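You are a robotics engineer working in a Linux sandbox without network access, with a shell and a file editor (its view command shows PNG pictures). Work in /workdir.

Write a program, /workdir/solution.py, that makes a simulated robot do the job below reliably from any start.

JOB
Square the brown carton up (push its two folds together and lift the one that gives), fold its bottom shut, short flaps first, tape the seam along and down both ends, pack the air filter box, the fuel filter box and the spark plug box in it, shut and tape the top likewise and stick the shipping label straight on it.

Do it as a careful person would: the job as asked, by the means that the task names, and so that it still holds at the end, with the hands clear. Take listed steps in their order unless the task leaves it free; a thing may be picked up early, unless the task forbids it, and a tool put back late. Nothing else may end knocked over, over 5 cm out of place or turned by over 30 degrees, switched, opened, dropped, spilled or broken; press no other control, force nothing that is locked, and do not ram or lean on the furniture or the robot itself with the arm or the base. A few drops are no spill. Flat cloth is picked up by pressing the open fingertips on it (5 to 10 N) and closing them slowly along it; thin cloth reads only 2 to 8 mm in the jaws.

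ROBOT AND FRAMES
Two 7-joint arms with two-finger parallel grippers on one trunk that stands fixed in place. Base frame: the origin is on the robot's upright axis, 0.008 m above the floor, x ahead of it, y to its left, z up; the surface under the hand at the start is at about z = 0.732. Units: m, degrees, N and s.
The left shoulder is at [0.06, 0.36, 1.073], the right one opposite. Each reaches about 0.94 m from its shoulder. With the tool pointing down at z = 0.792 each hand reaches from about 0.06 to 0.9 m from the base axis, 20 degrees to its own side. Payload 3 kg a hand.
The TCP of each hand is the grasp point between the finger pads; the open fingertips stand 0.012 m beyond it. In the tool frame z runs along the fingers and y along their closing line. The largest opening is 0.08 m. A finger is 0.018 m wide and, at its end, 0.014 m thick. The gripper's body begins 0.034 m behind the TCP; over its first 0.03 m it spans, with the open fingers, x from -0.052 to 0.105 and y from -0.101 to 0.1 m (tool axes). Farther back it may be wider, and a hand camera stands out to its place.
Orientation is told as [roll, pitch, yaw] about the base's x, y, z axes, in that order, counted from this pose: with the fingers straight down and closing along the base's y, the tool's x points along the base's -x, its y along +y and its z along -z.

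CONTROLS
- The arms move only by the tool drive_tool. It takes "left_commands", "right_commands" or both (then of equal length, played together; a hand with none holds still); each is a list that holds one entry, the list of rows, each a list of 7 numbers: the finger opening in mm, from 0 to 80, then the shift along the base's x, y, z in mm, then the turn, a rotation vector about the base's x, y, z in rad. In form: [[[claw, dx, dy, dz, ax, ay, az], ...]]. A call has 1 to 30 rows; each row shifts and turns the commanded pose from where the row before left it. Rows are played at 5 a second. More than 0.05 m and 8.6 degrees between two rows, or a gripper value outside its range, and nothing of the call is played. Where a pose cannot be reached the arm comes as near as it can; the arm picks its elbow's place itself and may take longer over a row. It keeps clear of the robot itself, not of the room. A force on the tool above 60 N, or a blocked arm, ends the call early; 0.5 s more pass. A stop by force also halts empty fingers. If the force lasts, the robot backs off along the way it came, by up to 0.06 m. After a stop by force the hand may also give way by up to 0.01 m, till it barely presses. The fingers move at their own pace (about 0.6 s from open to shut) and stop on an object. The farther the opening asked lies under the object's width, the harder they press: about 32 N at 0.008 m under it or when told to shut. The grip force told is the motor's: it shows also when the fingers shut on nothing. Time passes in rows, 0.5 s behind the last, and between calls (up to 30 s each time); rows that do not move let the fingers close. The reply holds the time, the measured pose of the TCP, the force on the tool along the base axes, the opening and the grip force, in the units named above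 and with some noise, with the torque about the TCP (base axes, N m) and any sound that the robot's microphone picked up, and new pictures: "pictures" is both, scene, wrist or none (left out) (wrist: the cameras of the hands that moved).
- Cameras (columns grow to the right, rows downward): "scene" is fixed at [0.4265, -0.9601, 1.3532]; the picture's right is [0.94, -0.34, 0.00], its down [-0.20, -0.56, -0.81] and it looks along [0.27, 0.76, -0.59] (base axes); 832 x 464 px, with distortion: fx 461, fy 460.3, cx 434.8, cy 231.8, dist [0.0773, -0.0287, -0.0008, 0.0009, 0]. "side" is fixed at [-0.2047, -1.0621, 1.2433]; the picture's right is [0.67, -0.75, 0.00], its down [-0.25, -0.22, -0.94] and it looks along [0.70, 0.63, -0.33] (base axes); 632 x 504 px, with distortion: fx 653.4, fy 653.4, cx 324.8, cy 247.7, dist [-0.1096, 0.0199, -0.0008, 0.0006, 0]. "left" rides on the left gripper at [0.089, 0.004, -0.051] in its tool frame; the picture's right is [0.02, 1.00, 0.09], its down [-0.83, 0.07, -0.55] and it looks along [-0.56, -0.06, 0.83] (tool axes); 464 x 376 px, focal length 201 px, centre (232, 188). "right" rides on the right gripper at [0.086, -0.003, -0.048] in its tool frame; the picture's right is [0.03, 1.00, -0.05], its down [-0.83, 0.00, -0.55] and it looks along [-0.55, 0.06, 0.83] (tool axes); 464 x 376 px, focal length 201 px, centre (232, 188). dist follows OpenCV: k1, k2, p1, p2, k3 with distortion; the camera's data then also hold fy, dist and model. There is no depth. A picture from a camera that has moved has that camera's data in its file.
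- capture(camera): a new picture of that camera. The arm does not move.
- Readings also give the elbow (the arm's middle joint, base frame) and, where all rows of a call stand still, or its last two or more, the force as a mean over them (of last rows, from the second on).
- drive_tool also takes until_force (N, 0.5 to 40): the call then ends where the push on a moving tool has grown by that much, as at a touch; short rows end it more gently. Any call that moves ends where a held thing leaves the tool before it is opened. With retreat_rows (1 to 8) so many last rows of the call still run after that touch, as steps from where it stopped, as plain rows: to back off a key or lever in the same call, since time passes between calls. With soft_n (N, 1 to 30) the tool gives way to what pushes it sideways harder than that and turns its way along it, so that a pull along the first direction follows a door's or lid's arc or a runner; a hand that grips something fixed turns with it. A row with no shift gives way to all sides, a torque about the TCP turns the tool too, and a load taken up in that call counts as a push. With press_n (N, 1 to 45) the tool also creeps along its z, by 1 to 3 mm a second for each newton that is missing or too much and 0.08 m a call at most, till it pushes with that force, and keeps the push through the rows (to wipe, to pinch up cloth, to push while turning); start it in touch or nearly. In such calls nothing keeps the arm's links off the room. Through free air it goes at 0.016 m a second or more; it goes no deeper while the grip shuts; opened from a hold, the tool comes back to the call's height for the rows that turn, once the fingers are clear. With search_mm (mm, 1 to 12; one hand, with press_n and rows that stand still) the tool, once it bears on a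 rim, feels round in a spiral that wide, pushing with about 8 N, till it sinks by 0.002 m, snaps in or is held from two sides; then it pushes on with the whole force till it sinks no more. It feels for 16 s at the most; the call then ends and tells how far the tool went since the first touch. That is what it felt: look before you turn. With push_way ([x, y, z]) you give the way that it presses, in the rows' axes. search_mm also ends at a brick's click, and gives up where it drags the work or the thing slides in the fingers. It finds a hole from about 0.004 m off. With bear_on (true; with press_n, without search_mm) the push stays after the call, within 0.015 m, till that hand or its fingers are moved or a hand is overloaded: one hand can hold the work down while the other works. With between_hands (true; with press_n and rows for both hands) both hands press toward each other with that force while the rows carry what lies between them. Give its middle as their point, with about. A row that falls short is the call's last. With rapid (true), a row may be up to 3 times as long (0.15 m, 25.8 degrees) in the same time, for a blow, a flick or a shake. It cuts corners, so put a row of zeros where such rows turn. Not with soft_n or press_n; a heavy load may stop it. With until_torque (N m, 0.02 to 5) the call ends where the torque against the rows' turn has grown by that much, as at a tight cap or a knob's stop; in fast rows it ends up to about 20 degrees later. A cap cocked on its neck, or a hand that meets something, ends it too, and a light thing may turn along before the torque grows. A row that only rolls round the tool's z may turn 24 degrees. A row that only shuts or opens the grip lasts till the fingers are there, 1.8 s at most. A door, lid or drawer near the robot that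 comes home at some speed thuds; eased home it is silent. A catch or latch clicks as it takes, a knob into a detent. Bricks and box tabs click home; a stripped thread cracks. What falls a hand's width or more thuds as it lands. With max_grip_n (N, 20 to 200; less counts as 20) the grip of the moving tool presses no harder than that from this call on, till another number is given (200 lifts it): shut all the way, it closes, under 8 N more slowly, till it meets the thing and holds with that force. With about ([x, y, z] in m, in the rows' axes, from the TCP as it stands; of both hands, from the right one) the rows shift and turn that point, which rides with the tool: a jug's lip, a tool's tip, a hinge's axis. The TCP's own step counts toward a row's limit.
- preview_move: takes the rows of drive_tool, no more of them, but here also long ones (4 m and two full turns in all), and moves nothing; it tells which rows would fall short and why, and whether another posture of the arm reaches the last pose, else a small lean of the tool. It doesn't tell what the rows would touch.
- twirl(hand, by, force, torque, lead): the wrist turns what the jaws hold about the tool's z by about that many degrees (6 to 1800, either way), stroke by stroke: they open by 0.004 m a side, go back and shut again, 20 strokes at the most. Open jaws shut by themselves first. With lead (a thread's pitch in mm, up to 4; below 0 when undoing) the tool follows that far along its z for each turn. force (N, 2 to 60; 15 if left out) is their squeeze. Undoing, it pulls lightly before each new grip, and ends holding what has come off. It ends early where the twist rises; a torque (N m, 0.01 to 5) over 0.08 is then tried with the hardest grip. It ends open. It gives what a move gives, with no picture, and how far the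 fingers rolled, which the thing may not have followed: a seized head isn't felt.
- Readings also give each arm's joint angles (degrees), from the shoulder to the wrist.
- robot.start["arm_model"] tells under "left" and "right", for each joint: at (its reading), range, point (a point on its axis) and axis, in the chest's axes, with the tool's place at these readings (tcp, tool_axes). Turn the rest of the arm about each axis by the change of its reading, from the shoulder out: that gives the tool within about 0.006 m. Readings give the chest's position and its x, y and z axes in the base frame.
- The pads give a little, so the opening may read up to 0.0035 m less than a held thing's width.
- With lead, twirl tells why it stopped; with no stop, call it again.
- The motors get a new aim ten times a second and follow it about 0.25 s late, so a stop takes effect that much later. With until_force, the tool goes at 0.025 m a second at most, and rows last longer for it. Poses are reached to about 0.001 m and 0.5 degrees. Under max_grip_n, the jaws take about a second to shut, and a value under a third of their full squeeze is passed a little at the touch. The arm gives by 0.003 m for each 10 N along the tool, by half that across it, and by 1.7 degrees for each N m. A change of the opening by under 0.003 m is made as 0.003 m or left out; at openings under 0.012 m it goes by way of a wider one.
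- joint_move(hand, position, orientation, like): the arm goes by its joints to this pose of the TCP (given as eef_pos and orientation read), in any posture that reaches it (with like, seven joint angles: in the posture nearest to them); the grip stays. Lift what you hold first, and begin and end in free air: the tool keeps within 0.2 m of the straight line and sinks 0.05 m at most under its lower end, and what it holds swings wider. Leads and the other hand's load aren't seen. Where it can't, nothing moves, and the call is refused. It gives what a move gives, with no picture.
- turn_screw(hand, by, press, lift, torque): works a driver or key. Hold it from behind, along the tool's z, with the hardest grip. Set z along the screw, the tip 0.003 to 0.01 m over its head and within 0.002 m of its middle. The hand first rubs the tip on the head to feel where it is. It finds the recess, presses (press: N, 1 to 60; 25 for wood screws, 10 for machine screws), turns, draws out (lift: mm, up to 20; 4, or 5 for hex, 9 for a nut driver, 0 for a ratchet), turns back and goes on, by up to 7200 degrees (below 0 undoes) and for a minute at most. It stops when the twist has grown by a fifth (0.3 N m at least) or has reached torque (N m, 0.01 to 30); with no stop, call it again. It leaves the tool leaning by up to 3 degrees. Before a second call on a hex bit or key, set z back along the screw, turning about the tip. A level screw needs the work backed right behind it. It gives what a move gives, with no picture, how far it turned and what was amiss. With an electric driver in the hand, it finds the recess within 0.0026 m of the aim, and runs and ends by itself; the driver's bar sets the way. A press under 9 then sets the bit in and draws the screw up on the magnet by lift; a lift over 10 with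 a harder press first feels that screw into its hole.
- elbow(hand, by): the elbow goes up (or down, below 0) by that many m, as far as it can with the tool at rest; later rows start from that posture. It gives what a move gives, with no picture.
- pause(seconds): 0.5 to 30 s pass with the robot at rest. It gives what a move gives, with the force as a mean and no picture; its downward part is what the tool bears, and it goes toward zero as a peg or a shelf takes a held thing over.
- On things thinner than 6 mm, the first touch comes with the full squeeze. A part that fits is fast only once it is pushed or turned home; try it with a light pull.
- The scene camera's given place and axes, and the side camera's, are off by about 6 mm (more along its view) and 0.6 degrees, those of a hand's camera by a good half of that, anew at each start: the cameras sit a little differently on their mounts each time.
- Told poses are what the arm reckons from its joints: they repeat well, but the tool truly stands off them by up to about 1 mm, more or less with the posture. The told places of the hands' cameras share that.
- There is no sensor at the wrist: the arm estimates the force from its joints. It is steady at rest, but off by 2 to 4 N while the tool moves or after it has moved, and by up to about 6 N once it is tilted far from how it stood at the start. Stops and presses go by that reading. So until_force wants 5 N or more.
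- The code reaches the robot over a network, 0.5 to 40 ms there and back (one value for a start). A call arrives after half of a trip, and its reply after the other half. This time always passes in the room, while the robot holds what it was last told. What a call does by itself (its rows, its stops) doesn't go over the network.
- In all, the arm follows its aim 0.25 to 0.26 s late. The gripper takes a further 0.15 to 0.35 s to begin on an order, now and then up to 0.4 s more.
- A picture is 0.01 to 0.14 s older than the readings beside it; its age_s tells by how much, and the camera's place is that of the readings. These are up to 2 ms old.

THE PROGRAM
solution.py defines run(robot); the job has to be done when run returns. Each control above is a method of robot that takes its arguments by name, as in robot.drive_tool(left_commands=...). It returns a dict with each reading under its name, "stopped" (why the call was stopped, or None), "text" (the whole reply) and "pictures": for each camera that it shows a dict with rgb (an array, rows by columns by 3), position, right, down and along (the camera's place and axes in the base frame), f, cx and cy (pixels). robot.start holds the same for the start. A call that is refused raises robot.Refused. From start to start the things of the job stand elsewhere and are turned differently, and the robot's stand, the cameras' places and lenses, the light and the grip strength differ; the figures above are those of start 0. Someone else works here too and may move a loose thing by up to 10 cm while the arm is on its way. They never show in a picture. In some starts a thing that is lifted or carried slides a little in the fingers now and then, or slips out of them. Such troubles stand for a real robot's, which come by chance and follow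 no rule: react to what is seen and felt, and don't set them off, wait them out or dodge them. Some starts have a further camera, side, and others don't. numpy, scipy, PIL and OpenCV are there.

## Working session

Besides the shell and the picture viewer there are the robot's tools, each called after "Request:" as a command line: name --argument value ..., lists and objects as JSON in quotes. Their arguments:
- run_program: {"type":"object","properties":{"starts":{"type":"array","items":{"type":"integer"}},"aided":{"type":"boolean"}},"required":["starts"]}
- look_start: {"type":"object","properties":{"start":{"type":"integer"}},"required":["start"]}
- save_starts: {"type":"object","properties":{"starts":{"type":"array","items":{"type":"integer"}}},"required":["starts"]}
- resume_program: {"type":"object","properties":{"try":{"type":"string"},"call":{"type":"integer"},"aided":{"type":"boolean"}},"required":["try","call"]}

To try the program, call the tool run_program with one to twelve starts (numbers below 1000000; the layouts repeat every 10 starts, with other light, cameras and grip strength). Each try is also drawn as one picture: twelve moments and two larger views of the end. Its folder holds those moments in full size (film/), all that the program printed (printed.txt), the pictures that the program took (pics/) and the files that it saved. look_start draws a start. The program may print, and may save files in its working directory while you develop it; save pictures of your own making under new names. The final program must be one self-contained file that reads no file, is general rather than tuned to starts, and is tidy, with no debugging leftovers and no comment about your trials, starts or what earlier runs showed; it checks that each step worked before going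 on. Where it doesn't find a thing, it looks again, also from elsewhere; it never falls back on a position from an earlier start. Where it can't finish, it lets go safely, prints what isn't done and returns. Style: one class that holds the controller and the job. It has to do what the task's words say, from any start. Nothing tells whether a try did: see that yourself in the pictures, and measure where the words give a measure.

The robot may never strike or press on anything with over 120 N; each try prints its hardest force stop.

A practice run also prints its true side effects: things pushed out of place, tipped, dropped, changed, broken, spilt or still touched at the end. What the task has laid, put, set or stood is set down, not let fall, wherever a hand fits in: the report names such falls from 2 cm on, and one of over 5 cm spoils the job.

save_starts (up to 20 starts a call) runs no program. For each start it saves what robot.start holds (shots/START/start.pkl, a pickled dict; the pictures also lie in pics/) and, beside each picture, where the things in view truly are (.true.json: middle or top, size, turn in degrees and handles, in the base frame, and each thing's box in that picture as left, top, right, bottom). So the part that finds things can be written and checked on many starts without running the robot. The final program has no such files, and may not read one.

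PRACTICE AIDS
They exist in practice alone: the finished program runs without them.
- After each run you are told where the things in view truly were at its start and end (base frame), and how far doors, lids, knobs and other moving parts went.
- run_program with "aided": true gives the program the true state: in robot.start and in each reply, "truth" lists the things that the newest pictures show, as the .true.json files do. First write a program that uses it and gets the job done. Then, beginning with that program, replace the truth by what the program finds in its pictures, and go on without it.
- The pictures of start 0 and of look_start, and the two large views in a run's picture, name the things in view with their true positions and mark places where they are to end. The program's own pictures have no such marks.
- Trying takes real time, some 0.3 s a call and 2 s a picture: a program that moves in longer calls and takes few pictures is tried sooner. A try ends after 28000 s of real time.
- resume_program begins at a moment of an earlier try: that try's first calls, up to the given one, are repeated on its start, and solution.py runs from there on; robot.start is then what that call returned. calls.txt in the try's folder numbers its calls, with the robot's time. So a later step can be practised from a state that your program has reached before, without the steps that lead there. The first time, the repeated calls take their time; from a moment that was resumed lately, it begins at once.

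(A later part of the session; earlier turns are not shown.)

```bash
cd /workdir && cat src/e_seeing.py src/f_planning.py
```

```text
    # ------------------------------------------------------------ seeing

    def picture(self, hand):
        picture = self.call('capture', camera=hand)['pictures'][hand]
        return self.developed(dict(picture, hand=hand, told=camera_pose(picture), tool=self.pose(hand),
                                   gap=self.gap(hand), other=self.joints(OTHER[hand])))

    def developed(self, view):
        """The view with what is known of its camera's place and colours applied."""
        hand = view['hand']
        gain, offset = self.balance.get(hand, (1, 0))
        view = dict(view, camera=corrected(view['told'], self.camera_error[hand]), smooth=view['rgb'].astype(np.float32),
                    tones=(tones(view['rgb']) * gain + offset).astype(np.float32))
        return dict(view, free=unhidden(view, arm_spheres(OTHER[hand], view['other'][None])[0]))

    def view_from(self, hand, eye, target, body=None):
        """A view of a target from as near to a place as the arm gets, with the hand on the given side of its camera."""
        home = unit((SHOULDER[hand] - eye) * LEVEL)
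        if body is None:
            body = home if unit(target - eye)[2] < -0.9 else (target - eye) * LEVEL
        poses = []
        for place in eye + np.arange(0, 0.4, 0.02)[:, None] * home:
            camera = aim(target - place, np.cross(body, target - place)) @ turn(X, -11)
            poses.append(opened(within((place, camera), inverse(self.mount[hand])), 80))
        joints, strain = easiest(hand, poses)
        tight = np.array([max(0.02 - clearance(spheres, self.obstacles()), 0) for spheres in arm_spheres(hand, joints)])
        self.travel(hand, [poses[np.argmin(strain + (tight / 0.01) ** 2 + 0.15 * np.arange(len(poses)))]])
        return self.picture(hand)

    def balance_colours(self, views):
        """Scales each camera's tones so that the table and the card read the same in both."""
        places = GRID[(np.abs(GRID[..., 0] - 0.77) < 0.17) & (np.abs(GRID[..., 1] + 0.27) < 0.55)][::5] + self.table * Z
        for hand in HANDS:
            values = np.vstack([sample(tones(view['rgb']), pixels)[sample(view['free'], pixels) > 0.99]
                                for view in views if view['hand'] == hand for pixels in [project(view, places)]])
            table = np.median(values[values[:, 0] < np.percentile(values[:, 0], 45)], axis=0)
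            warm = values[values[:, 0] > table[0] + 0.5]
            card = np.median(warm[warm[:, 0] >= np.percentile(warm[:, 0], 25)], axis=0) if len(warm) > 50 else table + 0.95 * X
            gain = np.array([0.95 / (card[0] - table[0])] * 2 + [1])
            middle = np.r_[(table + card)[:2] / 2, table[2]]
            self.balance[hand] = gain, [0.14, 0.06, 0] - gain * middle
        return [self.developed(view) for view in views]

    def find_table_edges(self, views):
        """The front, left and right edges, each as (inward normal, offset)."""
        chart = footprints(views, 'table', [self.table])
        chart[footprints(views, 'card', [self.table]) > 0] = 0

        def edge(yaw, cells):
            normal = turn(Z, yaw) @ X
            depth = np.round(GRID[cells] @ normal / CELL).astype(int)
            behind = np.cumsum(np.bincount(depth - depth.min(), chart[cells])[::-1])[::-1]
            return behind.max(), yaw, normal, (depth.min() + behind.argmax()) * CELL

        middle = (GRID[..., 0] < 0.85) & (np.abs(GRID[..., 1] + 0.25) < 0.45)
        _, yaw, normal, offset = max((edge(yaw, middle) for yaw in np.arange(-30, 30.1, 0.5)), key=lambda e: e[0])
        strip = np.abs(GRID @ normal - offset - 0.17) < 0.15
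        self.table_edges = [(normal, offset), edge(yaw - 90, strip & (GRID[..., 1] > -0.2))[2:],
                            edge(yaw + 90, strip & (GRID[..., 1] < -0.2))[2:]]

    def inset(self, points):
        """How far inside the table's edges the points lie."""
        return np.min([points @ normal - offset for normal, offset in self.table_edges], axis=0)

    def model(self, name, form):
        """The colour of a thing, the parts of it that have that colour, and the room that it takes.

        The form of a box is its scale, that of the carton the angle of its walls and its upper flaps.
        A thing's stance is 0 while it lies flat; that of a box is 1 on its edge and 2 on its end.
        """
        if name == 'feeder':
            return 'white', [WAITING_LABEL], [WAITING_LABEL, FEEDER_BODY]
        if name == 'label':
            return 'white', [LABEL_SHEET], [HANGING_LABEL]
        if name == 'board':
            return 'pale', [BOARD_FACE], [BOARD_FACE]
        if name == 'gun' and self.stances[name]:
            pose = gun_lying(*GUN_STANCES[self.stances[name]])
            return 'any', *[[within(pose, part) for part in parts] for parts in ([GUN_HANDLE, *GUN_TAPE, *GUN_PLATE], GUN_BODY)]
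        if name == 'gun':
            return 'red', GUN_RED_PARTS, GUN_BODY
        if name in GOODS:
            box = block((GOODS[name] * form[0])[[[0, 1, 2], [0, 2, 1], [1, 2, 0]][self.stances[name]]])
            return name, [box], [box]
        panels = standing_carton(self.middle, form[0], form[1:]) if self.middle else lying_carton(form[0])
        return 'card', panels, panels

    def note(self, name, frame, form=None):
        """Keeps a thing's place in mind; what lies in the carton goes along with it."""
        if name == 'carton' and self.middle == LID:
            for inside in [other for other in GOODS if self.in_carton(self.frames[other][0])]:
                self.note(inside, within(frame, within(inverse(self.frames[name]), self.frames[inside])))
        self.frames[name] = frame
        self.forms[name] = np.array(self.forms[name] if form is None else form, float)
        self.boxes[name] = [within(frame, box) for box in self.model(name, self.forms[name])[2]]

    def search(self, name, views):
        """The rough x, y and yaw of a thing anywhere on the table, and how clearly it shows."""
        on_table = (self.inset(GRID) > -0.02) & (GRID @ self.table_edges[0][0] - self.table_edges[0][1] < 0.7)
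        colour, parts, _ = self.model(name, self.forms[name])

        def chart(colour, *heights):
            return footprints(views, colour, self.table + np.array(heights))

        if name == 'feeder':
            white, dark = chart('white', FEEDER[2]), chart('dark', FEEDER[2])
            rim = [block((0.1, 0.016, 0), LABEL_OVERHANG, y) for y in (-0.05, 0.05)]
            return best_place(lambda yaw: on_table * (mean_under(white, stencil(parts, yaw))
                                                      + mean_under(dark, stencil(rim, yaw))) / 2, np.arange(-90, 90, 6))
        if name == 'board':
            pale, table = chart('pale', 0), chart('table', 0)
            foot, before = ([block((0.02, 0.42, 0), x)] for x in (0.01, -0.01))
            beside = [block((0.02, 0.03, 0), 0.01, y) for y in (-0.23, 0.23)]
            return best_place(lambda yaw: on_table * (2 * mean_under(pale, stencil(foot, yaw)) + sum(
                mean_under(table, stencil(zone, yaw)) for zone in (before, beside))) / 4, np.arange(-45, 46, 2))
        if name == 'gun' and self.stances[name]:
            red, tape = chart('red', parts[0][0][2] + 0.008), chart('tape', 0.056)
            handle, bare_roll = [block((0.12, 0.026, 0))], [block((0.06, 0.025, 0), 0.13, 2.1 * parts[1][0][1])]
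            return best_place(lambda yaw: on_table * np.minimum(stands_out(red, handle, yaw), mean_under(tape, stencil(bare_roll, yaw))),
                              np.arange(-180, 180, 5))
        if name == 'gun':
            shows, yaws = chart(colour, 0.048), np.arange(-180, 180, 5)
        else:
            points = np.vstack([corners(box) for box in parts])
            if name == 'carton' and self.middle:
                points = points[points[:, 2] < self.middle + LID]
                points[:, :2] = np.clip(points[:, :2], [-END_WALL, -SIDE_WALL], [END_WALL, SIDE_WALL])
            shows, yaws = chart(colour, 0.003, points[:, 2].max()), np.arange(-180, 0, 4 if name == 'carton' else 7.5)
            parts = [block(np.ptp(points, axis=0), *(points.min(0) + points.max(0))[:2] / 2)]
        return best_place(lambda yaw: on_table * stands_out(shows, parts, yaw), yaws)

    def in_carton(self, place):
        return self.middle == LID and (np.abs((place[:2] - self.frames['carton'][0][:2]) @ self.frames['carton'][1][:2, :2]) < [END_WALL, SIDE_WALL]).all()

    def resting(self, name, place):
        """The frame of a thing that lies at an x, y and yaw: on the table, on the lid, in the carton or on a box in it."""
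        level = self.table
        if name == 'label' and self.in_carton(place):
            level += 2 * LID
        elif name in GOODS and self.in_carton(place):
            under = [box for other in list(GOODS)[:list(GOODS).index(name)] for box in self.boxes[other]
                     if clearance(np.r_[place[:2], box[0][2], 0], [box]) < 0]
            level = max([level + 2 * CARD] + [middle[2] + half[2] for middle, _, half in under])
        return level_frame(*place, level)

    def shape(self, name, values):
        frame = self.resting(name, values[:3])
        return [within(frame, box) for box in self.model(name, values[3:3 + len(self.forms[name])])[1]]

    def fit(self, name, views, place):
        """The share of a thing's outline that the views show near a place, its stance, and the place and form that fit."""
        form = self.forms[name]
        freedom = [5, 20, 20, 20, 20] if name not in GOODS else [0.002] if name in self.homes else [0.05]
        spread = [0.02, 0.02, 10, *freedom[:len(form)]]
        values, share = fit_outline(views, lambda values: self.shape(name, values), self.model(name, form)[0], [*place, *form], spread)
        if name in GOODS:
            share *= abs(values[3] - 1) < 0.18
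        if name == 'gun':
            share *= any(sample(view['free'], project(view, corners(self.shape(name, values)[1]))).any() for view in views)
        return share, self.stances[name], values

    def locate(self, name, views):
        """Fits a thing to the views: as it lay last, or else as it shows best. Returns whether it was found."""
        last, stance = self.frames.get(name), self.stances[name]
        if name in GOODS:
            screens = [box for other in ('carton', 'feeder', *GOODS) if other != name for box in self.boxes.get(other, ())]
            views = [dict(view, screens=screens) for view in views]
        fits = [self.fit(name, views, place_of(last)) if last else (0, stance, None)]
        for self.stances[name] in STANCES.get(name, [0]) if fits[0][0] < 0.8 else ():
            place, score = self.search(name, views)
            if last and name in ('carton', 'label', *GOODS):
                place[2] = wrap(place[2], place_of(last)[2], 180)
            if score > 0.2:
                fits.append(self.fit(name, views, place))
        share, found, values = max(fits, key=lambda fit: fit[0] + 0.05 * (fit is fits[0]) + 0.05 * (fit[1] == stance))
        self.stances[name] = found if share > 0.5 else stance
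        if share > 0.5:
            self.note(name, self.resting(name, values[:3]), values[3:])
        return share > 0.5

    def has_moved(self, name, view):
        """Whether a thing between the open fingers shows better some way along its length than where it was."""
        colour, parts, _ = self.model(name, self.forms[name])
        pixels = np.argwhere(view['free'])[::11, ::-1]
        votes = sample(cv2.morphologyEx(likeness(view, colour), cv2.MORPH_CLOSE, np.ones((9, 9), np.uint8)), pixels) - 0.5
        return abs(max(np.arange(-0.1, 0.101, 0.004), key=lambda x: votes @ covered(
            view, pixels, [within(self.frames[name], shifted(part, x * X)) for part in parts]))) > 0.01

    def check_gun_grip(self, views):
        """Sees how the gun truly lies between the fingers, where it can slide and swing."""
        grip = self.held['right'][1]

        def slipped(values):
            return grip[0] + [values[0], 0, values[1]], turn(Y, values[2]) @ grip[1], grip[2]

        def shape(values):
            return [within(within(self.pose('right'), inverse(slipped(values))), part) for part in GUN_TAPE]

        values, share = max((fit_outline(views, shape, 'tape', [0, 0, swing], [0.015, 0.002, 10], (24, 14, 7, 4, 3)) for swing in (0, -15, 15)),
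                            key=lambda fit: fit[1] - abs(fit[0][2]) / 100)
        if share < 0.3:
            raise RuntimeError('the gun does not show in the hand')
        self.held['right'] = 'gun', slipped(values)
        if apart(slipped(values), gun_grip()) > 0.015:
            raise RuntimeError('the gun has slid in the fingers')

    def overview(self, shift=0.0, ahead=0.2):
        """Views of the whole table from above."""
        eyes = [(hand, np.array([0.7 - abs(shift), y + shift, 1.16]))
                for hand, y in (('right', -0.66), ('left', 0.0), ('left', 0.3), ('right', -0.33))]
        return [self.view_from(hand, eye, eye + ahead * X - Z) for hand, eye in eyes]

    def flanking_views(self, name):
        """A view of a thing's last place from either side."""
        middle = np.mean([box[0] for box in self.boxes[name]], axis=0)
        return [self.view_from(hand, middle + [-0.12, 0.22 * SIDE[hand], 0.25], middle) for hand in HANDS]

    def further_views(self, name):
        """Sets of views for a search: round a thing's last place, into the open carton, and over the whole table."""
        if name in self.frames:
            yield self.flanking_views(name)
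        if name in GOODS and self.middle == LID:
            yield [self.view_carton(hand, (-0.02, 0.04 * SIDE[hand], 0.2), -0.1 * Z) for hand in HANDS]
        yield self.overview(0.04, 0.45)
        yield self.overview(-0.1)

    def find(self, name, views=None):
        if not (views and self.locate(name, views) or any(self.locate(name, more) for more in self.further_views(name))):
            raise RuntimeError(f'the {name} is not to be found')

    def find_all(self, views):
        self.find_table_edges(views)
        for name in THINGS:
            self.find(name, views)

    def confirm_carton(self):
        """Checks from where the hands stand that the carton has not been moved while they were on their way."""
        share, _, values = self.fit('carton', [self.picture(hand) for hand in HANDS], place_of(self.frames['carton']))
        if share < 0.3 or apart(self.resting('carton', values[:3]), self.frames['carton']) > 0.015:
            self.find('carton')
            raise RuntimeError('the carton is not where it was')

    def calibrate_cameras(self):
        """Finds how the cameras truly sit on the hands, from views of the flat carton."""
        frame, views = self.frames['carton'], []
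        for hand in HANDS:
            end = frame[0] + frame[1] @ X * (WIDTH / 2 - 0.1 * SIDE[hand])
            for eye, body in (((-0.03, 0, 0.34), (-1, 0.3, 0)), ((-0.08, 0.04, 0.2), (1, 0, 0)), ((-0.02, 0.15, 0.15), (0, -1, 0))):
                mirror = np.array([1, SIDE[hand], 1])
                views.append(self.view_from(hand, end + eye * mirror, end, body * mirror))

        def camera(view, values):
            return corrected(view['told'], values[4:].reshape(2, 6)[HANDS.index(view['hand'])])

        self.find('carton', views[3:4])
        values, share = fit_outline(views, lambda values: self.shape('carton', values), 'card',
                                       [*place_of(self.frames['carton']), FLAT_ANGLE, *np.zeros(12)],
                                       [0.02, 0.02, 5, 0.5] + ([0.005] * 3 + [0.007] * 3) * 2, (28, 16, 9, 5, 3, 3), camera)
        if share < 0.6:
            raise RuntimeError('the views of the carton do not agree')
        self.camera_error = dict(zip(HANDS, values[4:].reshape(2, 6)))
        self.note('carton', level_frame(*values[:3], self.table), values[3:4])

    # ------------------------------------------------------------ planning

    def burden(self, frame, paths, room, footing):
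        """How hard some work is at a place, and the spheres that it sweeps there."""
        swept, strain = [placed_spheres(frame, room)], 0
        for hand, path in placed(frame, paths).items():
            joints, strains = easiest(hand, path, 40)
            strain = max(strain, min(strains.max(), 10 + np.isinf(strains).sum()))
            swept.append(arm_spheres(hand, joints[np.isfinite(strains)]).reshape(-1, 4))
        swept = np.vstack(swept)
        tight = max(0.03 - clearance(swept, self.obstacles('carton', *GOODS)), 0)
        overhang = max(0.005 - self.inset(corners(within(frame, footing))).min(), 0)
        return strain + (tight / 0.02) ** 2 + (overhang / 0.025) ** 2, swept

    def best_place_for(self, work, places, reluctance):
        """The place that suits some work best: the best of the given ones, and then of those next to it."""
        def cost(place):
            return self.burden(level_frame(*place, self.table), *work)[0] + reluctance(place)

        best = min(places, key=cost)
        for steps in ((0.015, 0.025, 5), (0.007, 0.012, 2.5)):
            best = min((np.add(best, np.multiply(steps, way)) for way in itertools.product((0, -1, 1), repeat=3)), key=cost)
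        return level_frame(*best, self.table)

    def choose_places(self):
        """Where the carton is squared up and where it is closed: within reach of both arms and clear of all that stays."""
        squaring, closing = squaring_work(), closing_work()
        now, flat = self.frames['carton'], filled(FLAT_CARTON, 0.006)
        fixed = self.obstacles('carton', *GOODS)
        room = min(clearance(placed_spheres(now, flat), fixed), 0.015)

        def slide(place):
            return np.vstack([placed_spheres(blend(now, level_frame(*place, self.table), share), flat) for share in (0.2, 0.5, 1)])

        def sliding(place):
            far = np.linalg.norm((np.array(place) - place_of(now)) / (0.5, 0.5, 60))
            return far + 0.3 * (far > 0.001) + (max(room - clearance(slide(place), fixed), 0) / 0.006) ** 2

        self.work_place = self.best_place_for(closing, itertools.product((0.62, 0.65, 0.68), np.arange(-0.25, 0.16, 0.05), (-20, -10)),
                                              lambda place: (place[1] + 0.08) ** 2 * 8 + ((place[2] + 14) / 25) ** 2)
        places = itertools.product((0.64, 0.68, 0.72), np.arange(-0.2, 0.21, 0.05), (-105, -93, -81, -69))
        self.squaring_place = self.best_place_for(squaring, [place_of(now), *places], sliding)
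        self.swept = np.vstack([self.burden(self.work_place, *closing)[1], self.burden(self.squaring_place, *squaring)[1],
                                slide(place_of(self.squaring_place))])
        self.swept = self.swept[self.swept[:, 2] - self.swept[:, 3] < self.table + 0.09]

    def grips(self, name):
        """The ways to take a thing, as (hand, waypoint in its frame, reluctance); those without reluctance suit its use."""
        if name == 'gun':
            height, slope, roll = GUN_STANCES[self.stances[name]]
            handle = within(gun_lying(height, slope), (-0.035 * bool(roll) * X, np.eye(3)))
            return [('right', within(handle, gun_grip(lean, tilt, way)), abs(lean - 8) / 100 + abs(tilt) / 40)
                    for lean, way in ((8, -1), (-12, -1), (30, -1), (25, 1)) for tilt in (0, -15, 15, -24, 24, -32, 32)]
        size = 2 * self.model(name, self.forms[name])[1][0][2]
        return [(hand, box_grip(size, way, lean), abs(lean - 27) / 200) for hand in HANDS for way in (1, -1) for lean in (27, 0, 45)]

    def handiness(self, name, frame):
        """The cost of the easiest grip on a thing that lies at a place."""
        return self.grip_costs(self.grips(name), frame, self.obstacles(name)).min()

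    def grip_costs(self, grips, frame, obstacles):
        """How hard each grip is for a thing that lies at a place."""
        costs = []
        for hand, grip, reluctance in grips:
            point = within(frame, grip)
            joints, strain = easiest(hand, [point, shifted(point, 0.05 * Z)], 60)
            if np.isinf(strain.max()):
                costs.append(np.inf)
                continue
            spheres = arm_spheres(hand, joints[:1], grip[2])
            room = min(clearance(spheres + np.outer(np.linspace(0, 0.1, 4), [0, 0, 1, 0])[:, None], obstacles),
                       (spheres[:, :-4, 2] - spheres[:, :-4, 3]).min() - self.table)
            costs.append(strain.max() + reluctance + (max(0.01 - room, 0) / 0.01) ** 2 + IMPOSSIBLE * (room < -0.009))
        return np.array(costs)

    def release(self, name, hand, grip, frame):
        """How hard it is to set a thing down at a place, and the tool's pose there. What stands on an edge or end is tipped over."""
        body = np.vstack([corners(box) for box in self.model(name, self.forms[name])[2]]) - grip[0]
        tipping = {1: (-38,), 3: (38,)} if name == 'gun' else dict.fromkeys((1, 2), (-44, 44))
        tilts = tipping.get(self.stances[name], (0, -15, 15, -24, 24))
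        grips = [(hand, shifted(settled(grip, tilt), -(grip[0][2] + (body @ turn(X, tilt)[2]).min()) * Z), abs(tilt) / 20) for tilt in tilts]
        costs = self.grip_costs(grips, frame, self.obstacles(name))
        return costs.min(), grips[costs.argmin()][1]

    def free_places(self, near, radius):
        """Places on the table that are free so far around, the nearest first."""
        places = GRID[::6, ::6].reshape(-1, 3) + self.table * Z
        places = places[(self.inset(places) > radius) & (places[:, 0] < 0.9)]
        return (place for place in places[np.argsort(np.linalg.norm(places - near, axis=1))]
                if clearance(np.r_[place, radius], self.obstacles()) > 0)

    def awkwardness(self, name, frame):
        """How badly a place suits a thing that has to stay out of the way and be taken later."""
        boxes = [within(frame, box) for box in self.model(name, self.forms[name])[2]]
        inside = self.inset(np.vstack([corners(box) for box in boxes])).min()
        cost = (max(0.02 - min(clearance(self.swept, boxes), inside + 0.01), 0) / 0.012) ** 2
        if cost > 4:
            return cost
        later = [within(self.work_place, box) for box in standing_carton(LID, 90, (-55, 0, -55, 0))]
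        proper = [grip for grip in self.grips(name) if not grip[2]]
        return cost + min(self.grip_costs(proper, frame, self.obstacles(name, 'carton') + later).min(), 4)

    def handy_place(self, name):
        """A place near by where a thing can be gripped, and that it can slide to."""
        now, own = self.frames[name], filled(self.model(name, self.forms[name])[2][0])

        def cost(shift):
            way = np.vstack([placed_spheres(shifted(now, share * shift), own) for share in (0.4, 0.7, 1)])
            room = min(clearance(way, self.obstacles(name)), self.inset(way[:, :3]).min())
            return (max(self.handiness(name, shifted(now, share * shift)) for share in (0.8, 1))
                    + (max(0.02 - room, 0) / 0.012) ** 2 + 3 * np.linalg.norm(shift))

        return shifted(now, min((far * turn(Z, yaw) @ X for far in (0.04, 0.07, 0.1, 0.14, 0.2) for yaw in range(0, 360, 15)), key=cost))

    def place_clear_of(self, name):
        """A place near by for the standing carton that leaves a hand the most room at a thing."""
        now, body = self.frames['carton'], filled(block((LENGTH, WIDTH, 0.05)))
        own = np.vstack([filled(box) for box in self.boxes[name]])
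        pinch = pinching_paths(self.middle, (-50, -50), 0, 0), body, block((LENGTH, WIDTH, 0))

        def cost(shift):
            outside = self.obstacles('carton', *[other for other in GOODS if self.in_carton(self.frames[other][0])])
            room = min(clearance(placed_spheres(shifted(now, share * shift), body), outside) for share in (0.3, 0.6, 1))
            return (self.burden(shifted(now, shift), *pinch)[0] + (max(0.01 - room, 0) / 0.01) ** 2
                    - 20 * separation(placed_spheres(shifted(now, shift), body), own))

        return shifted(now, min((far * turn(Z, yaw) @ X for far in (0.06, 0.1, 0.14) for yaw in range(0, 360, 15)), key=cost))

    def parking_place(self, name):
        """A good place for a thing that it can be carried to from where it lies."""
        grips, others, now = self.grips(name), self.obstacles(name), self.frames[name]
        here = self.grip_costs(grips, now, others)
        usable = np.argsort(here)[:8]
        own = np.vstack([filled(box) for box in self.model(name, self.forms[name])[2]])
        best = np.inf, now
        for place in self.free_places(now[0], 0.0 if name == 'gun' else 0.04):
            far = 2 * np.linalg.norm(place - now[0])
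            if far + here.min() > best[0]:
                break
            for yaw in np.arange(-90, 91, 30):
                frame = place, turn(Z, yaw) @ now[1]
                cost = far + abs(yaw) / 600 + (max(0.03 - clearance(placed_spheres(frame, own), others), 0) / 0.012) ** 2
                cost += self.awkwardness(name, frame) if cost < min(best[0], 4) else np.inf
                if cost + here.min() < min(best[0], IMPOSSIBLE):
                    there = self.grip_costs([(grips[i][0], settled(grips[i][1]), 0) for i in usable], frame, others)
                    best = min(best, (cost + np.maximum(here[usable], there).min(), frame), key=lambda choice: choice[0])
        return best[1]
```

```bash
cd /workdir && cat src/g_handling.py; cat dev/harness.py dev/off.py dev/ed.py
```

```text
    # ------------------------------------------------------------ handling

    def touch(self, hand, way, force=6):
        """Moves on till the tool meets something, and returns where it stands then."""
        if not self.nudge(hand, way, step=0.003, until_force=force):
            raise RuntimeError(f'the {hand} hand felt nothing')
        self.nudge(hand, 0.001 * unit(way), hold=1)
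        return self.pose(hand)[0]

    def grip_gently(self, hand, width):
        """Shuts the jaws on a light box a little farther each time, till they just hold it.

        They go by whole millimetres from where they stand; easing the order off at once keeps them from pressing on.
        """
        point, target = self.aimed[hand], 1.02 * width
        for _ in range(12):
            self.grip(hand, width + 6)
            target = 1000 * self.gap(hand) - np.ceil(1000 * self.gap(hand) - target + 0.3)
            self.move({hand: [(point[0], point[1] @ turn(Y, 1.15), target), opened(point, target + 1.3)]}, hold=3)
            if self.squeeze(hand) > 2.2:
                return

    def reach_for(self, name, choose):
        """Sets the open fingers round a thing, by the grip that choose() gives for it as it lies. Returns the hand and the grip."""
        doubted = None
        for _ in range(6):
            hand, grip = choose()
            planned, stance = within(self.frames[name], grip), self.stances[name]
            self.travel(hand, [opened(self.raised(hand, planned, planned[0][2] + 0.09), 80), planned])
            self.find(name, [self.picture(hand)])
            goal = within(self.frames[name], grip)
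            if apart(goal, planned) > 0.025 or apart(goal, self.aimed[hand]) > 0.16 or stance != self.stances[name]:
                continue
            self.move({hand: [shifted(goal, 0.03 * Z)]})
            if self.move({hand: [goal]}, until_force=10):
                raise RuntimeError(f'the fingers met something over the {name}')
            if doubted and apart(doubted, goal) < 0.005 or not self.has_moved(name, self.picture(hand)):
                return hand, grip
            doubted = goal
            self.nudge(hand, 0.05 * Z, slack=0.05)
        raise RuntimeError(f'the {name} does not stay where it is seen')

    def take(self, name, choose):
        """Grips a thing and lifts it. Returns the hand."""
        hand, grip = self.reach_for(name, choose)
        _, axes, half = self.model(name, self.forms[name])[1][0]
        width = 2000 * np.abs(axes[1]) @ half
        if name in GOODS:
            self.grip_gently(hand, width)
        else:
            self.grip(hand, 0)
        if self.squeeze(hand) < 1 or not 0.6 * width < 1000 * self.gap(hand) < width + 22:
            raise RuntimeError(f'the fingers missed the {name}')
        self.held[hand] = name, settled(grip)
        self.homes.setdefault(name, self.frames[name])
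        self.nudge(hand, 0.025 * Z, step=0.01)
        return hand

    def best_grip(self, name, bias):
        """The easiest hand and grip for a thing; a bias adds to the cost of each way to take it."""
        grips = self.grips(name)
        costs = self.grip_costs(grips, self.frames[name], self.obstacles(name)) + [bias(*grip) for grip in grips]
        if costs.min() > IMPOSSIBLE:
            raise RuntimeError(f'the {name} cannot be got at')
        return grips[costs.argmin()][:2]

    def put(self, hand, frame):
        """Sets what a hand holds down on the table."""
        name, grip = self.held[hand]
        goal = opened(within(frame, self.release(name, hand, grip, frame)[1]), self.aimed[hand][2])
        self.travel(hand, [shifted(goal, 0.03 * Z), goal])
        self.move({hand: [shifted(goal, -0.001 * Z)]}, step=0.004, until_force=8)
        self.leave(hand, frame)

    def leave(self, hand, frame):
        """Lets go of a thing that has been set down at a place, and looks where it has come to lie."""
        name, grip = self.held[hand]
        self.let_go(hand, 80 if self.stances[name] else grip[2])
        self.note(name, frame)
        away = shifted(self.aimed[hand], 0.015 * Z - 0.025 * self.aimed[hand][1][:, 2])
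        self.move({hand: [away, opened(self.raised(hand, away, away[0][2] + 0.05), 80)]}, hold=1)
        self.find(name, [self.picture(hand)])

    def let_go(self, hand, opening):
        del self.held[hand]
        self.grip(hand, opening)

    def drag(self, name, goal, presses, force):
        """Slides a thing toward a place under the fingertips of one hand, unless it has been moved meanwhile."""
        now = self.frames[name]
        costs = sum(self.grip_costs(presses, frame, self.obstacles(name)) for frame in (now, goal))
        if costs.min() > IMPOSSIBLE:
            raise RuntimeError(f'the {name} cannot be got at')
        hand, press, _ = presses[costs.argmin()]
        self.find(name, [self.view_from(hand, within(now, press)[0] + 0.26 * Z, within(now, press)[0])])
        if apart(now, self.frames[name]) > 0.03:
            return False
        path = [within(blend(self.frames[name], goal, share), press) for share in np.linspace(0, 1, 6)]
        self.travel(hand, [shifted(path[0], 0.02 * Z)] + path)
        depth = self.touch(hand, -0.035 * Z, min(force, 10))[2] - path[0][0][2] - force / STIFFNESS
        self.move({hand: [shifted(point, depth * Z) for point in path]}, step=0.01, swing=2)
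        self.nudge(hand, 0.04 * Z, step=0.01)
        self.note(name, goal)
        self.find(name, [self.view_from(hand, path[-1][0] + 0.26 * Z, path[-1][0])])
        return True

    def relocate(self, name, frame):
        def bias(hand, grip, _):
            return self.release(name, hand, grip, frame)[0]

        self.put(self.take(name, lambda: self.best_grip(name, bias)), frame)

    def flip_gun(self):
        """Turns the upturned gun over, at a place with room for that, in a loose grip that lets it swing."""
        now, work = self.frames['gun'], flipping_work()

        def reluctance(place):
            frame = level_frame(*place, self.table)
            room = clearance(self.burden(frame, *work)[1], self.obstacles('gun'))
            return apart(now, frame) + 0.3 * (apart(now, frame) > 0.001) + (max(0.03 - room, 0) / 0.015) ** 2

        self.boxes['gun'] = []
        places = itertools.product((0.6, 0.7, 0.8), np.arange(-0.75, -0.2, 0.1), range(0, 360, 30))
        place = self.best_place_for(work, [place_of(now), *places], reluctance)
        self.note('gun', now)
        if apart(now, place) > 0.001:
            self.relocate('gun', place)
        path = flipping_path()
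        self.take('gun', lambda: ('right', opened(path[0], 60)))
        self.move(placed(self.frames['gun'], {'right': path[1:]}), step=0.015, swing=5, max_grip_n=20, slack=0.04)
        self.stances['gun'] = 0
        self.leave('right', within(self.frames['gun'], ((path[0][0] + path[-1][0]) * X, turn(Z, 180))))

    def park(self, name, tolerance=0.8):
        """Sees to it that a thing lies flat, out of the way and handy."""
        for _ in range(6):
            now = self.frames[name]
            hard = self.handiness(name, now)
            if hard > 1.5 and self.middle and not self.in_carton(now[0]) and clearance(np.r_[now[0], 0.15], self.boxes['carton']) < 0:
                self.bring_carton(self.place_clear_of(name))
                hard = self.handiness(name, now)
            if hard > tolerance and name in GOODS and not self.in_carton(now[0]):
                goal = self.handy_place(name)
                self.drag(name, goal, box_presses(self.boxes[name][0][2], unit(goal[0] - now[0]) @ now[1]), 5)
            elif hard > 3 and name == 'gun':
                self.drag(name, self.handy_place(name), gun_presses(self.stances[name]), 18)
            elif name == 'gun' and self.stances[name] == UPSIDE_DOWN:
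                self.flip_gun()
            else:
                awkward = self.awkwardness(name, now)
                better = self.parking_place(name) if awkward > tolerance or self.stances[name] else now
                if not self.stances[name] and self.awkwardness(name, better) > awkward - 0.4:
                    return
                self.relocate(name, better)

    def clear_away(self, name):
        self.find(name)
        self.park(name)

    def back_off(self):
        """Draws the hands back and up. A box or the gun is put back, or else lowered till it rests on something."""
        for hand in HANDS:
            with contextlib.suppress(RuntimeError):
                if self.squeeze(hand) > 1 and hand not in self.held:
                    self.grip(hand, min(1000 * self.gap(hand) + 20, 80))
                self.nudge(hand, 0.02 * Z - 0.04 * self.aimed[hand][1][:, 2], step=0.015)
        for hand in [hand for hand, (name, _) in self.held.items() if name != 'label']:
            with contextlib.suppress(RuntimeError):
                self.put(hand, self.frames[self.held[hand][0]])
            if hand in self.held:
                with contextlib.suppress(RuntimeError):
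                    self.nudge(hand, (self.table - self.aimed[hand][0][2]) * Z, until_force=7)
            if hand in self.held:
                self.let_go(hand, 70)

    def attempt(self, step, *arguments, tries=4):
        """Each step begins by looking, so one that fails is begun again."""
        for left in reversed(range(tries)):
            try:
                return step(*arguments)
            except RuntimeError as trouble:
                print(f'{step.__name__}: {trouble}')
                self.back_off()
                if not left:
                    raise RuntimeError(trouble) from None


# ================= development harness
import pickle, os, time, builtins, traceback
np.set_printoptions(precision=4, suppress=True, linewidth=170)
_LOG = open('log.txt', 'w')
def print(*a, **k): builtins.print(*a, **k, file=_LOG, flush=True)
TRUE_NAMES = {'gun': 'red tape gun', 'label': 'shipping label', 'feeder': 'shipping label', 'board': 'leaflet'}
def true_carton(T):
    t = {k[13:]: v for k, v in T.items() if k.startswith('brown')}
    th = [t[k]['now'] if k != 'back wall' else 180 - t[k]['now'] for k in ('left wall', 'right wall', 'back wall') if k in t]
    th = th[0] if th else 90.
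    s, h, e = 0.075 * cos(th), 0.075 * sin(th), 0.0017
    mid = dict(front=np.array([-s, 0, -h - e]), back=np.array([s, 0, h + e]), right=np.array([0.11 + e, 0, 0]), left=np.array([-0.11 - e, 0, 0]))
    A, B = [], []
    for k, v in t.items():
        w = k.split()
        if k == '': A.append(mid['front']); B.append(v['centre'])
        elif w[-1] == 'wall': A += [mid[w[0]], mid[w[0]] - 0.05 * Y]; B += [v['centre'], np.array(v['centre']) + 0.05 * np.array(v['axis'])]
        elif w[-1] == 'flap': A.append(mid[w[0]] + Y * (1 if w[1] == 'top' else -1) * (0.0505 if w[0] in ('front', 'back') else 0.047)); B.append(v['pivot'])
    if len(A) < 4: return None
    A, B = np.array(A), np.array(B)
    R = Rotation.align_vectors(B - B.mean(0), A - A.mean(0))[0].as_matrix(); C = B.mean(0) - R @ A.mean(0)
    return C, R, th, {k: v for k, v in t.items() if 'flap' in k}, C + R @ mid['front']
class Dev(CartonPacker):
    n = 0; truth = {}; verbose = False; stale = True
    def call(self, control, **a):
        self.n += 1
        try: r = super().call(control, **a)
        except RuntimeError as e: self.n -= 1; print(f'   [{self.n}] {str(e)[:170]}'); raise
        if control == 'capture':
            self.truth = {**({} if self.stale else self.truth), **{t['name']: t for t in r.get('truth') or ()}}; self.stale = False
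            return r
        ex = [l[:150] for l in r['text'].split('\n') if not l.startswith(('t:', 'left_', 'right_', 'chest', 'stops so far', 'stopped', 'heard: rip', 'right joints allow', 'left joints allow'))]
        f = max(np.linalg.norm(self.force(h)) for h in HANDS)
        if ex or f > 35 or r['stopped'] and 'until_force' not in a: print(f'   [{self.n}] {control} F{f:.0f}', (r['stopped'] or '')[:110], ex)
        if self.verbose: self.tell()
        return r
    def tell(self, tag=''):
        F = self.frames['carton']
        print(f'   [{self.n}]', tag, *[f"{h[0].upper()} {(within(inverse(F), self.pose(h))[0] * 1000).round(1)} F{(self.force(h) @ F[1]).round(1)} g{self.gap(h) * 1000:.0f}" for h in HANDS])
    def picture(self, hand):
        v = super().picture(hand); v['n'] = self.n
        pickle.dump({k: x for k, x in v.items() if k not in ('smooth', 'tones', 'free')}, open(f'v{self.n}.pkl', 'wb'))
        return v
    def peek(self, tag='', cam='scene'):
        self.stale = True; p = self.call('capture', camera=cam)['pictures'][cam]; pickle.dump(p, open(f'p{self.n}.pkl', 'wb'))
        print(f'   [{self.n}] peek', tag, self.versus('carton')); self.stale = True
    def versus(self, name):
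        if name not in self.frames: return ''
        F = self.frames[name]
        if name == 'carton':
            t = true_carton(self.truth)
            if not t: return ''
            C, R, th, flaps, front = t; out = f'true th {th:.1f} at {((C if self.middle else front) - F[0]) @ F[1] * 1000 // 0.1 / 10} yaw {wrap(heading(R[:, 0]) - place_of(F)[2], 0, 180):.1f}'
            if self.middle:
                up = [v for v in flaps.values() if v['pivot'][2] > C[2]]
                out += f' tilt {np.degrees(np.arccos(min(abs(R[2, 1]), 1))):.1f} flaps ' + str([next((round(v['now']) for v in up if (np.array(v['pivot']) - C) @ F[1] @ d > 0.05), None) for d in (-Y, X, Y, -X)])
            return out
        t = self.truth.get(TRUE_NAMES.get(name, name))
        if not t: return ''
        p = np.array(t['handles'][0] if name == 'gun' else t['centre'])
        return f"true at {(p - F[0]) @ F[1] * 1000 // 0.1 / 10} yaw {wrap(t['yaw'] + 90 * (name in ('label', 'feeder', 'board')) - place_of(F)[2], 0, 180):.1f}" + (f" scale {max(t['size']) / GOODS[name][0]:.3f} tilt {t.get('tilt')}" if name in GOODS else '')
    def locate(self, name, views, *a, **k):
        FITS.clear(); ok = super().locate(name, views, *a, **k); self.stale = True
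        print(f"  [{self.n}] {name[:6]} v{[v['n'] for v in views]} {FITS}", *((np.round(place_of(self.frames[name]), 3), np.round(self.forms[name], 2 if name in GOODS else 1), self.versus(name)) if ok else ['NOT FOUND']))
        return ok
    def run(self, first=0, last=99):
        for i, (name, *step) in list(enumerate(self.steps()))[first:last + 1]:
            pickle.dump({k: v for k, v in self.__dict__.items() if k != 'robot'}, open(f'step{i}.pkl', 'wb'))
            print(f"STEP {i} {name} (call {self.n}, t {self.reading['t']:.0f}, cpu {time.process_time():.0f})")
            try: self.attempt(*step, **({'tries': TRIES} if TRIES else {}))
            except Exception: print(*traceback.format_exc().splitlines()[-1 if 'RuntimeError' in traceback.format_exc()[-300:] else -9:], sep='\n'); return
        pickle.dump({k: v for k, v in self.__dict__.items() if k != 'robot'}, open(f'step{i + 1}.pkl', 'wb'))
        print(f"END (call {self.n}, t {self.reading['t']:.0f}, cpu {time.process_time():.0f})")
FITS = []; _fit = fit_outline
def fit_outline(*a, **k):
    r = _fit(*a, **k); FITS.append(round(float(r[1]), 2)); return r
class Tape:
    """Records the replies; with AT, first plays those of the earlier run up to that call."""
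    def __init__(self, robot):
        self.robot, self.start, self.Refused, self.out, self.old = robot, robot.start, robot.Refused, open('replies.pkl', 'wb'), []
    def load(self, n):
        f = open(f'/workdir/runs/{RESUME}/replies.pkl', 'rb')
        while True:
            try: e = pickle.load(f)
            except EOFError: break
            if n < e[0] <= AT: self.old.append(e)
    def __getattr__(self, control):
        def call(**a):
            if self.old:
                _, c, r = self.old.pop(0); assert c == control, (self.job.n, c, control)
            else:
                try: r = getattr(self.robot, control)(**a)
                except self.Refused as e: r = str(e)
            pickle.dump((self.job.n, control, r), self.out); self.out.flush()
            if isinstance(r, str): raise self.Refused(r)
            return r
        return call
def run(robot):
    robot = Tape(robot)
    if RESUME:
        j = Dev.__new__(Dev); j.__dict__.update(pickle.load(open(f'/workdir/runs/{RESUME}/step{FIRST}.pkl', 'rb'))); j.robot = robot; j.verbose = False; j.patch()
    else: j = Dev(robot)
    robot.job = j
    if AT: robot.load(j.n)
    j.run(FIRST, LAST)
_cg = Dev.check_gun_grip
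def check_grip(self, views, hand='right'):
    FITS.clear(); a = self.held[hand][1]
    try: _cg(self, views)
    finally: b = self.held[hand][1]; print(f"  [{self.n}] grip v{[v['n'] for v in views]} {FITS}", ((b[0] - a[0]) * 1000).round(1), np.degrees(rotvec(b[1] @ a[1].T))[1].round(1))
Dev.check_gun_grip = check_grip
def goods(self):
    self.stale = True; self.call('capture', camera='scene'); self.call('capture', camera='left'); self.call('capture', camera='right'); F = self.frames['carton']
    print('   goods', self.versus('carton'), *[f"\n     {n[:3]} {((np.array(t['centre']) - F[0]) @ F[1] * 1000).round()} yaw {wrap(t['yaw'] - place_of(F)[2], 0, 90):.0f} tilt {t.get('tilt')}" for n in GOODS for t in [self.truth.get(n)] if t])
Dev.goods = goods
def patch(self):
    self.__dict__.setdefault('stances', dict.fromkeys(self.forms, 0)); self.__dict__.setdefault('flaws', [])
    if 'feeder' not in self.forms:
        for d in (self.frames, self.boxes): d['feeder'] = d.pop('label')
        self.forms['feeder'] = []; self.stances['feeder'] = 0
Dev.patch = patch
def confirm_carton(self):
    V = [self.picture(hand) for hand in HANDS]; share, _, values = self.fit('carton', V, place_of(self.frames['carton']))
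    print(f"  [{self.n}] confirm {share:.2f} {apart(self.resting('carton', values[:3]), self.frames['carton']) * 1000:.0f}")
    if share < 0.3 or apart(self.resting('carton', values[:3]), self.frames['carton']) > 0.015:
        self.find('carton')
        raise RuntimeError('the carton is not where it was')
Dev.confirm_carton = confirm_carton
def let_go(self, hand, opening):
    n = self.held[hand][0]
    if n in GOODS: print(f"  [{self.n}] release {n[:3]} {GOODS[n][1] * self.forms[n][0] * 1000:.1f} gap {self.gap(hand) * 1000:.1f} F {self.reading[hand + '_grasp_force']:.1f}")
    CartonPacker.let_go(self, hand, opening)
Dev.let_go = let_go
def patch(self):
    for n in GOODS: self.forms[n] = self.forms[n][:1]
Dev.patch = patch
def drag(self, name, goal, *a):
    print(f"  [{self.n}] drag {name[:3]} to", np.round(place_of(goal), 3)); return CartonPacker.drag(self, name, goal, *a)
Dev.drag = drag
import glob,pickle,json,sys,time,types
exec(''.join(open(f).read() for f in sorted(glob.glob('/workdir/src/*.py'))))
np.set_printoptions(precision=3,suppress=True,linewidth=170)
def save(n,im): cv2.imwrite(f'/workdir/pics/{n}.png',np.ascontiguousarray(im[...,::-1]))
def packer(s=0): return CartonPacker(types.SimpleNamespace(start=pickle.load(open(f'/workdir/shots/{s}/start.pkl','rb'))))
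def draw(view,boxes,colour,im=None,k=2):
    im=cv2.resize(view['rgb'],None,fx=k,fy=k,interpolation=cv2.INTER_CUBIC) if im is None else im
    for b in boxes:
        for a,c in EDGES:
            P=b[0]+np.array([a,c])*b[2]@b[1].T
            if ((P-view['camera'][0])@view['camera'][1][:,2]).min()>0.01:
                p=((project(view,P)+0.5)*k-0.5).round().astype(int); cv2.line(im,p[0].tolist(),p[1].tolist(),(255,0,255),1)
    if colour:
        for p in outline_matches(view,boxes,colour,3)[2]: cv2.circle(im,((p+0.5)*k-0.5).round().astype(int).tolist(),1,(0,255,0),-1)
    return im
def sheet(ims,cols):
    ims=list(ims)+[0*ims[0]]*(-len(ims)%cols); return np.vstack([np.hstack(ims[i:i+cols]) for i in range(0,len(ims),cols)])
T=pickle.load(open('/workdir/dev/truth.pkl','rb'))
def old_views(s):
    j=packer(s); V=[]
    for h in HANDS:
        p0=j.robot.start['pictures'][h]; j.mount[h]=within(inverse(j.pose(h)),(p0['position'],aim(p0['along'],p0['right'])))
        p=pickle.load(open(f'/workdir/runs/003_start{s}/{h[0]}.pkl','rb')); told=(p['position'],aim(p['along'],p['right']))
        V.append(j.developed(dict(p,hand=h,told=told,tool=within(told,inverse(j.mount[h])),gap=0.08,other=np.radians([-60,-20,0,90,0,90,0]))))
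    j.table=T[s]['brown carton']['foot_top_z'][0]
    return j,V
def true_pose(th,n):
    t=th.get({'carton':'brown carton','gun':'red tape gun','label':'shipping label','board':'leaflet'}.get(n,n))
    return t and [*(t['handles'][0] if n=='gun' else t['centre'])[:2],t['yaw']+90*(n in('label','board'))]
def state(run,step):
    j=CartonPacker.__new__(CartonPacker); j.dir=glob.glob(f'/workdir/runs/{run}*')[0]; j.__dict__.update(pickle.load(open(f'{j.dir}/step{step}.pkl','rb'))); j.forms.update({n:j.forms[n][:1] for n in GOODS}); return j
def vw(j,n): return j.developed(pickle.load(open(f'{j.dir}/v{n}.pkl','rb')))
def replies(run):
    f=open(glob.glob(f'/workdir/runs/{run}*')[0]+'/replies.pkl','rb'); R={}
    while True:
        try: n,c,r=pickle.load(f); R[n]=r
        except EOFError: return R
import glob
def sub(a,b,n=1):
    fs=[f for f in sorted(glob.glob('/workdir/src/*.py')) if a in open(f).read()]
    assert len(fs)==1,(fs,a); s=open(fs[0]).read(); assert n==0 or s.count(a)==1,(s.count(a),a); open(fs[0],'w').write(s.replace(a,b))
def redef(name,text):
    """replace a function or method by new text ('' deletes it)"""
    import re
    for f in sorted(glob.glob('/workdir/src/*.py')):
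        L=open(f).read().split('\n')
        for i,l in enumerate(L):
            m=re.match(r'( *)def '+name+r'\(',l)
            if m and len(m[1])<=4:
                k=i+1
                while k<len(L) and (not L[k].strip() or len(L[k])-len(L[k].lstrip())>len(m[1])): k+=1
                if text:
                    while not L[k-1].strip(): k-=1
                open(f,'w').write('\n'.join(L[:i]+(text.strip('\n').split('\n') if text else [])+L[k:])); return
    raise KeyError(name)
```

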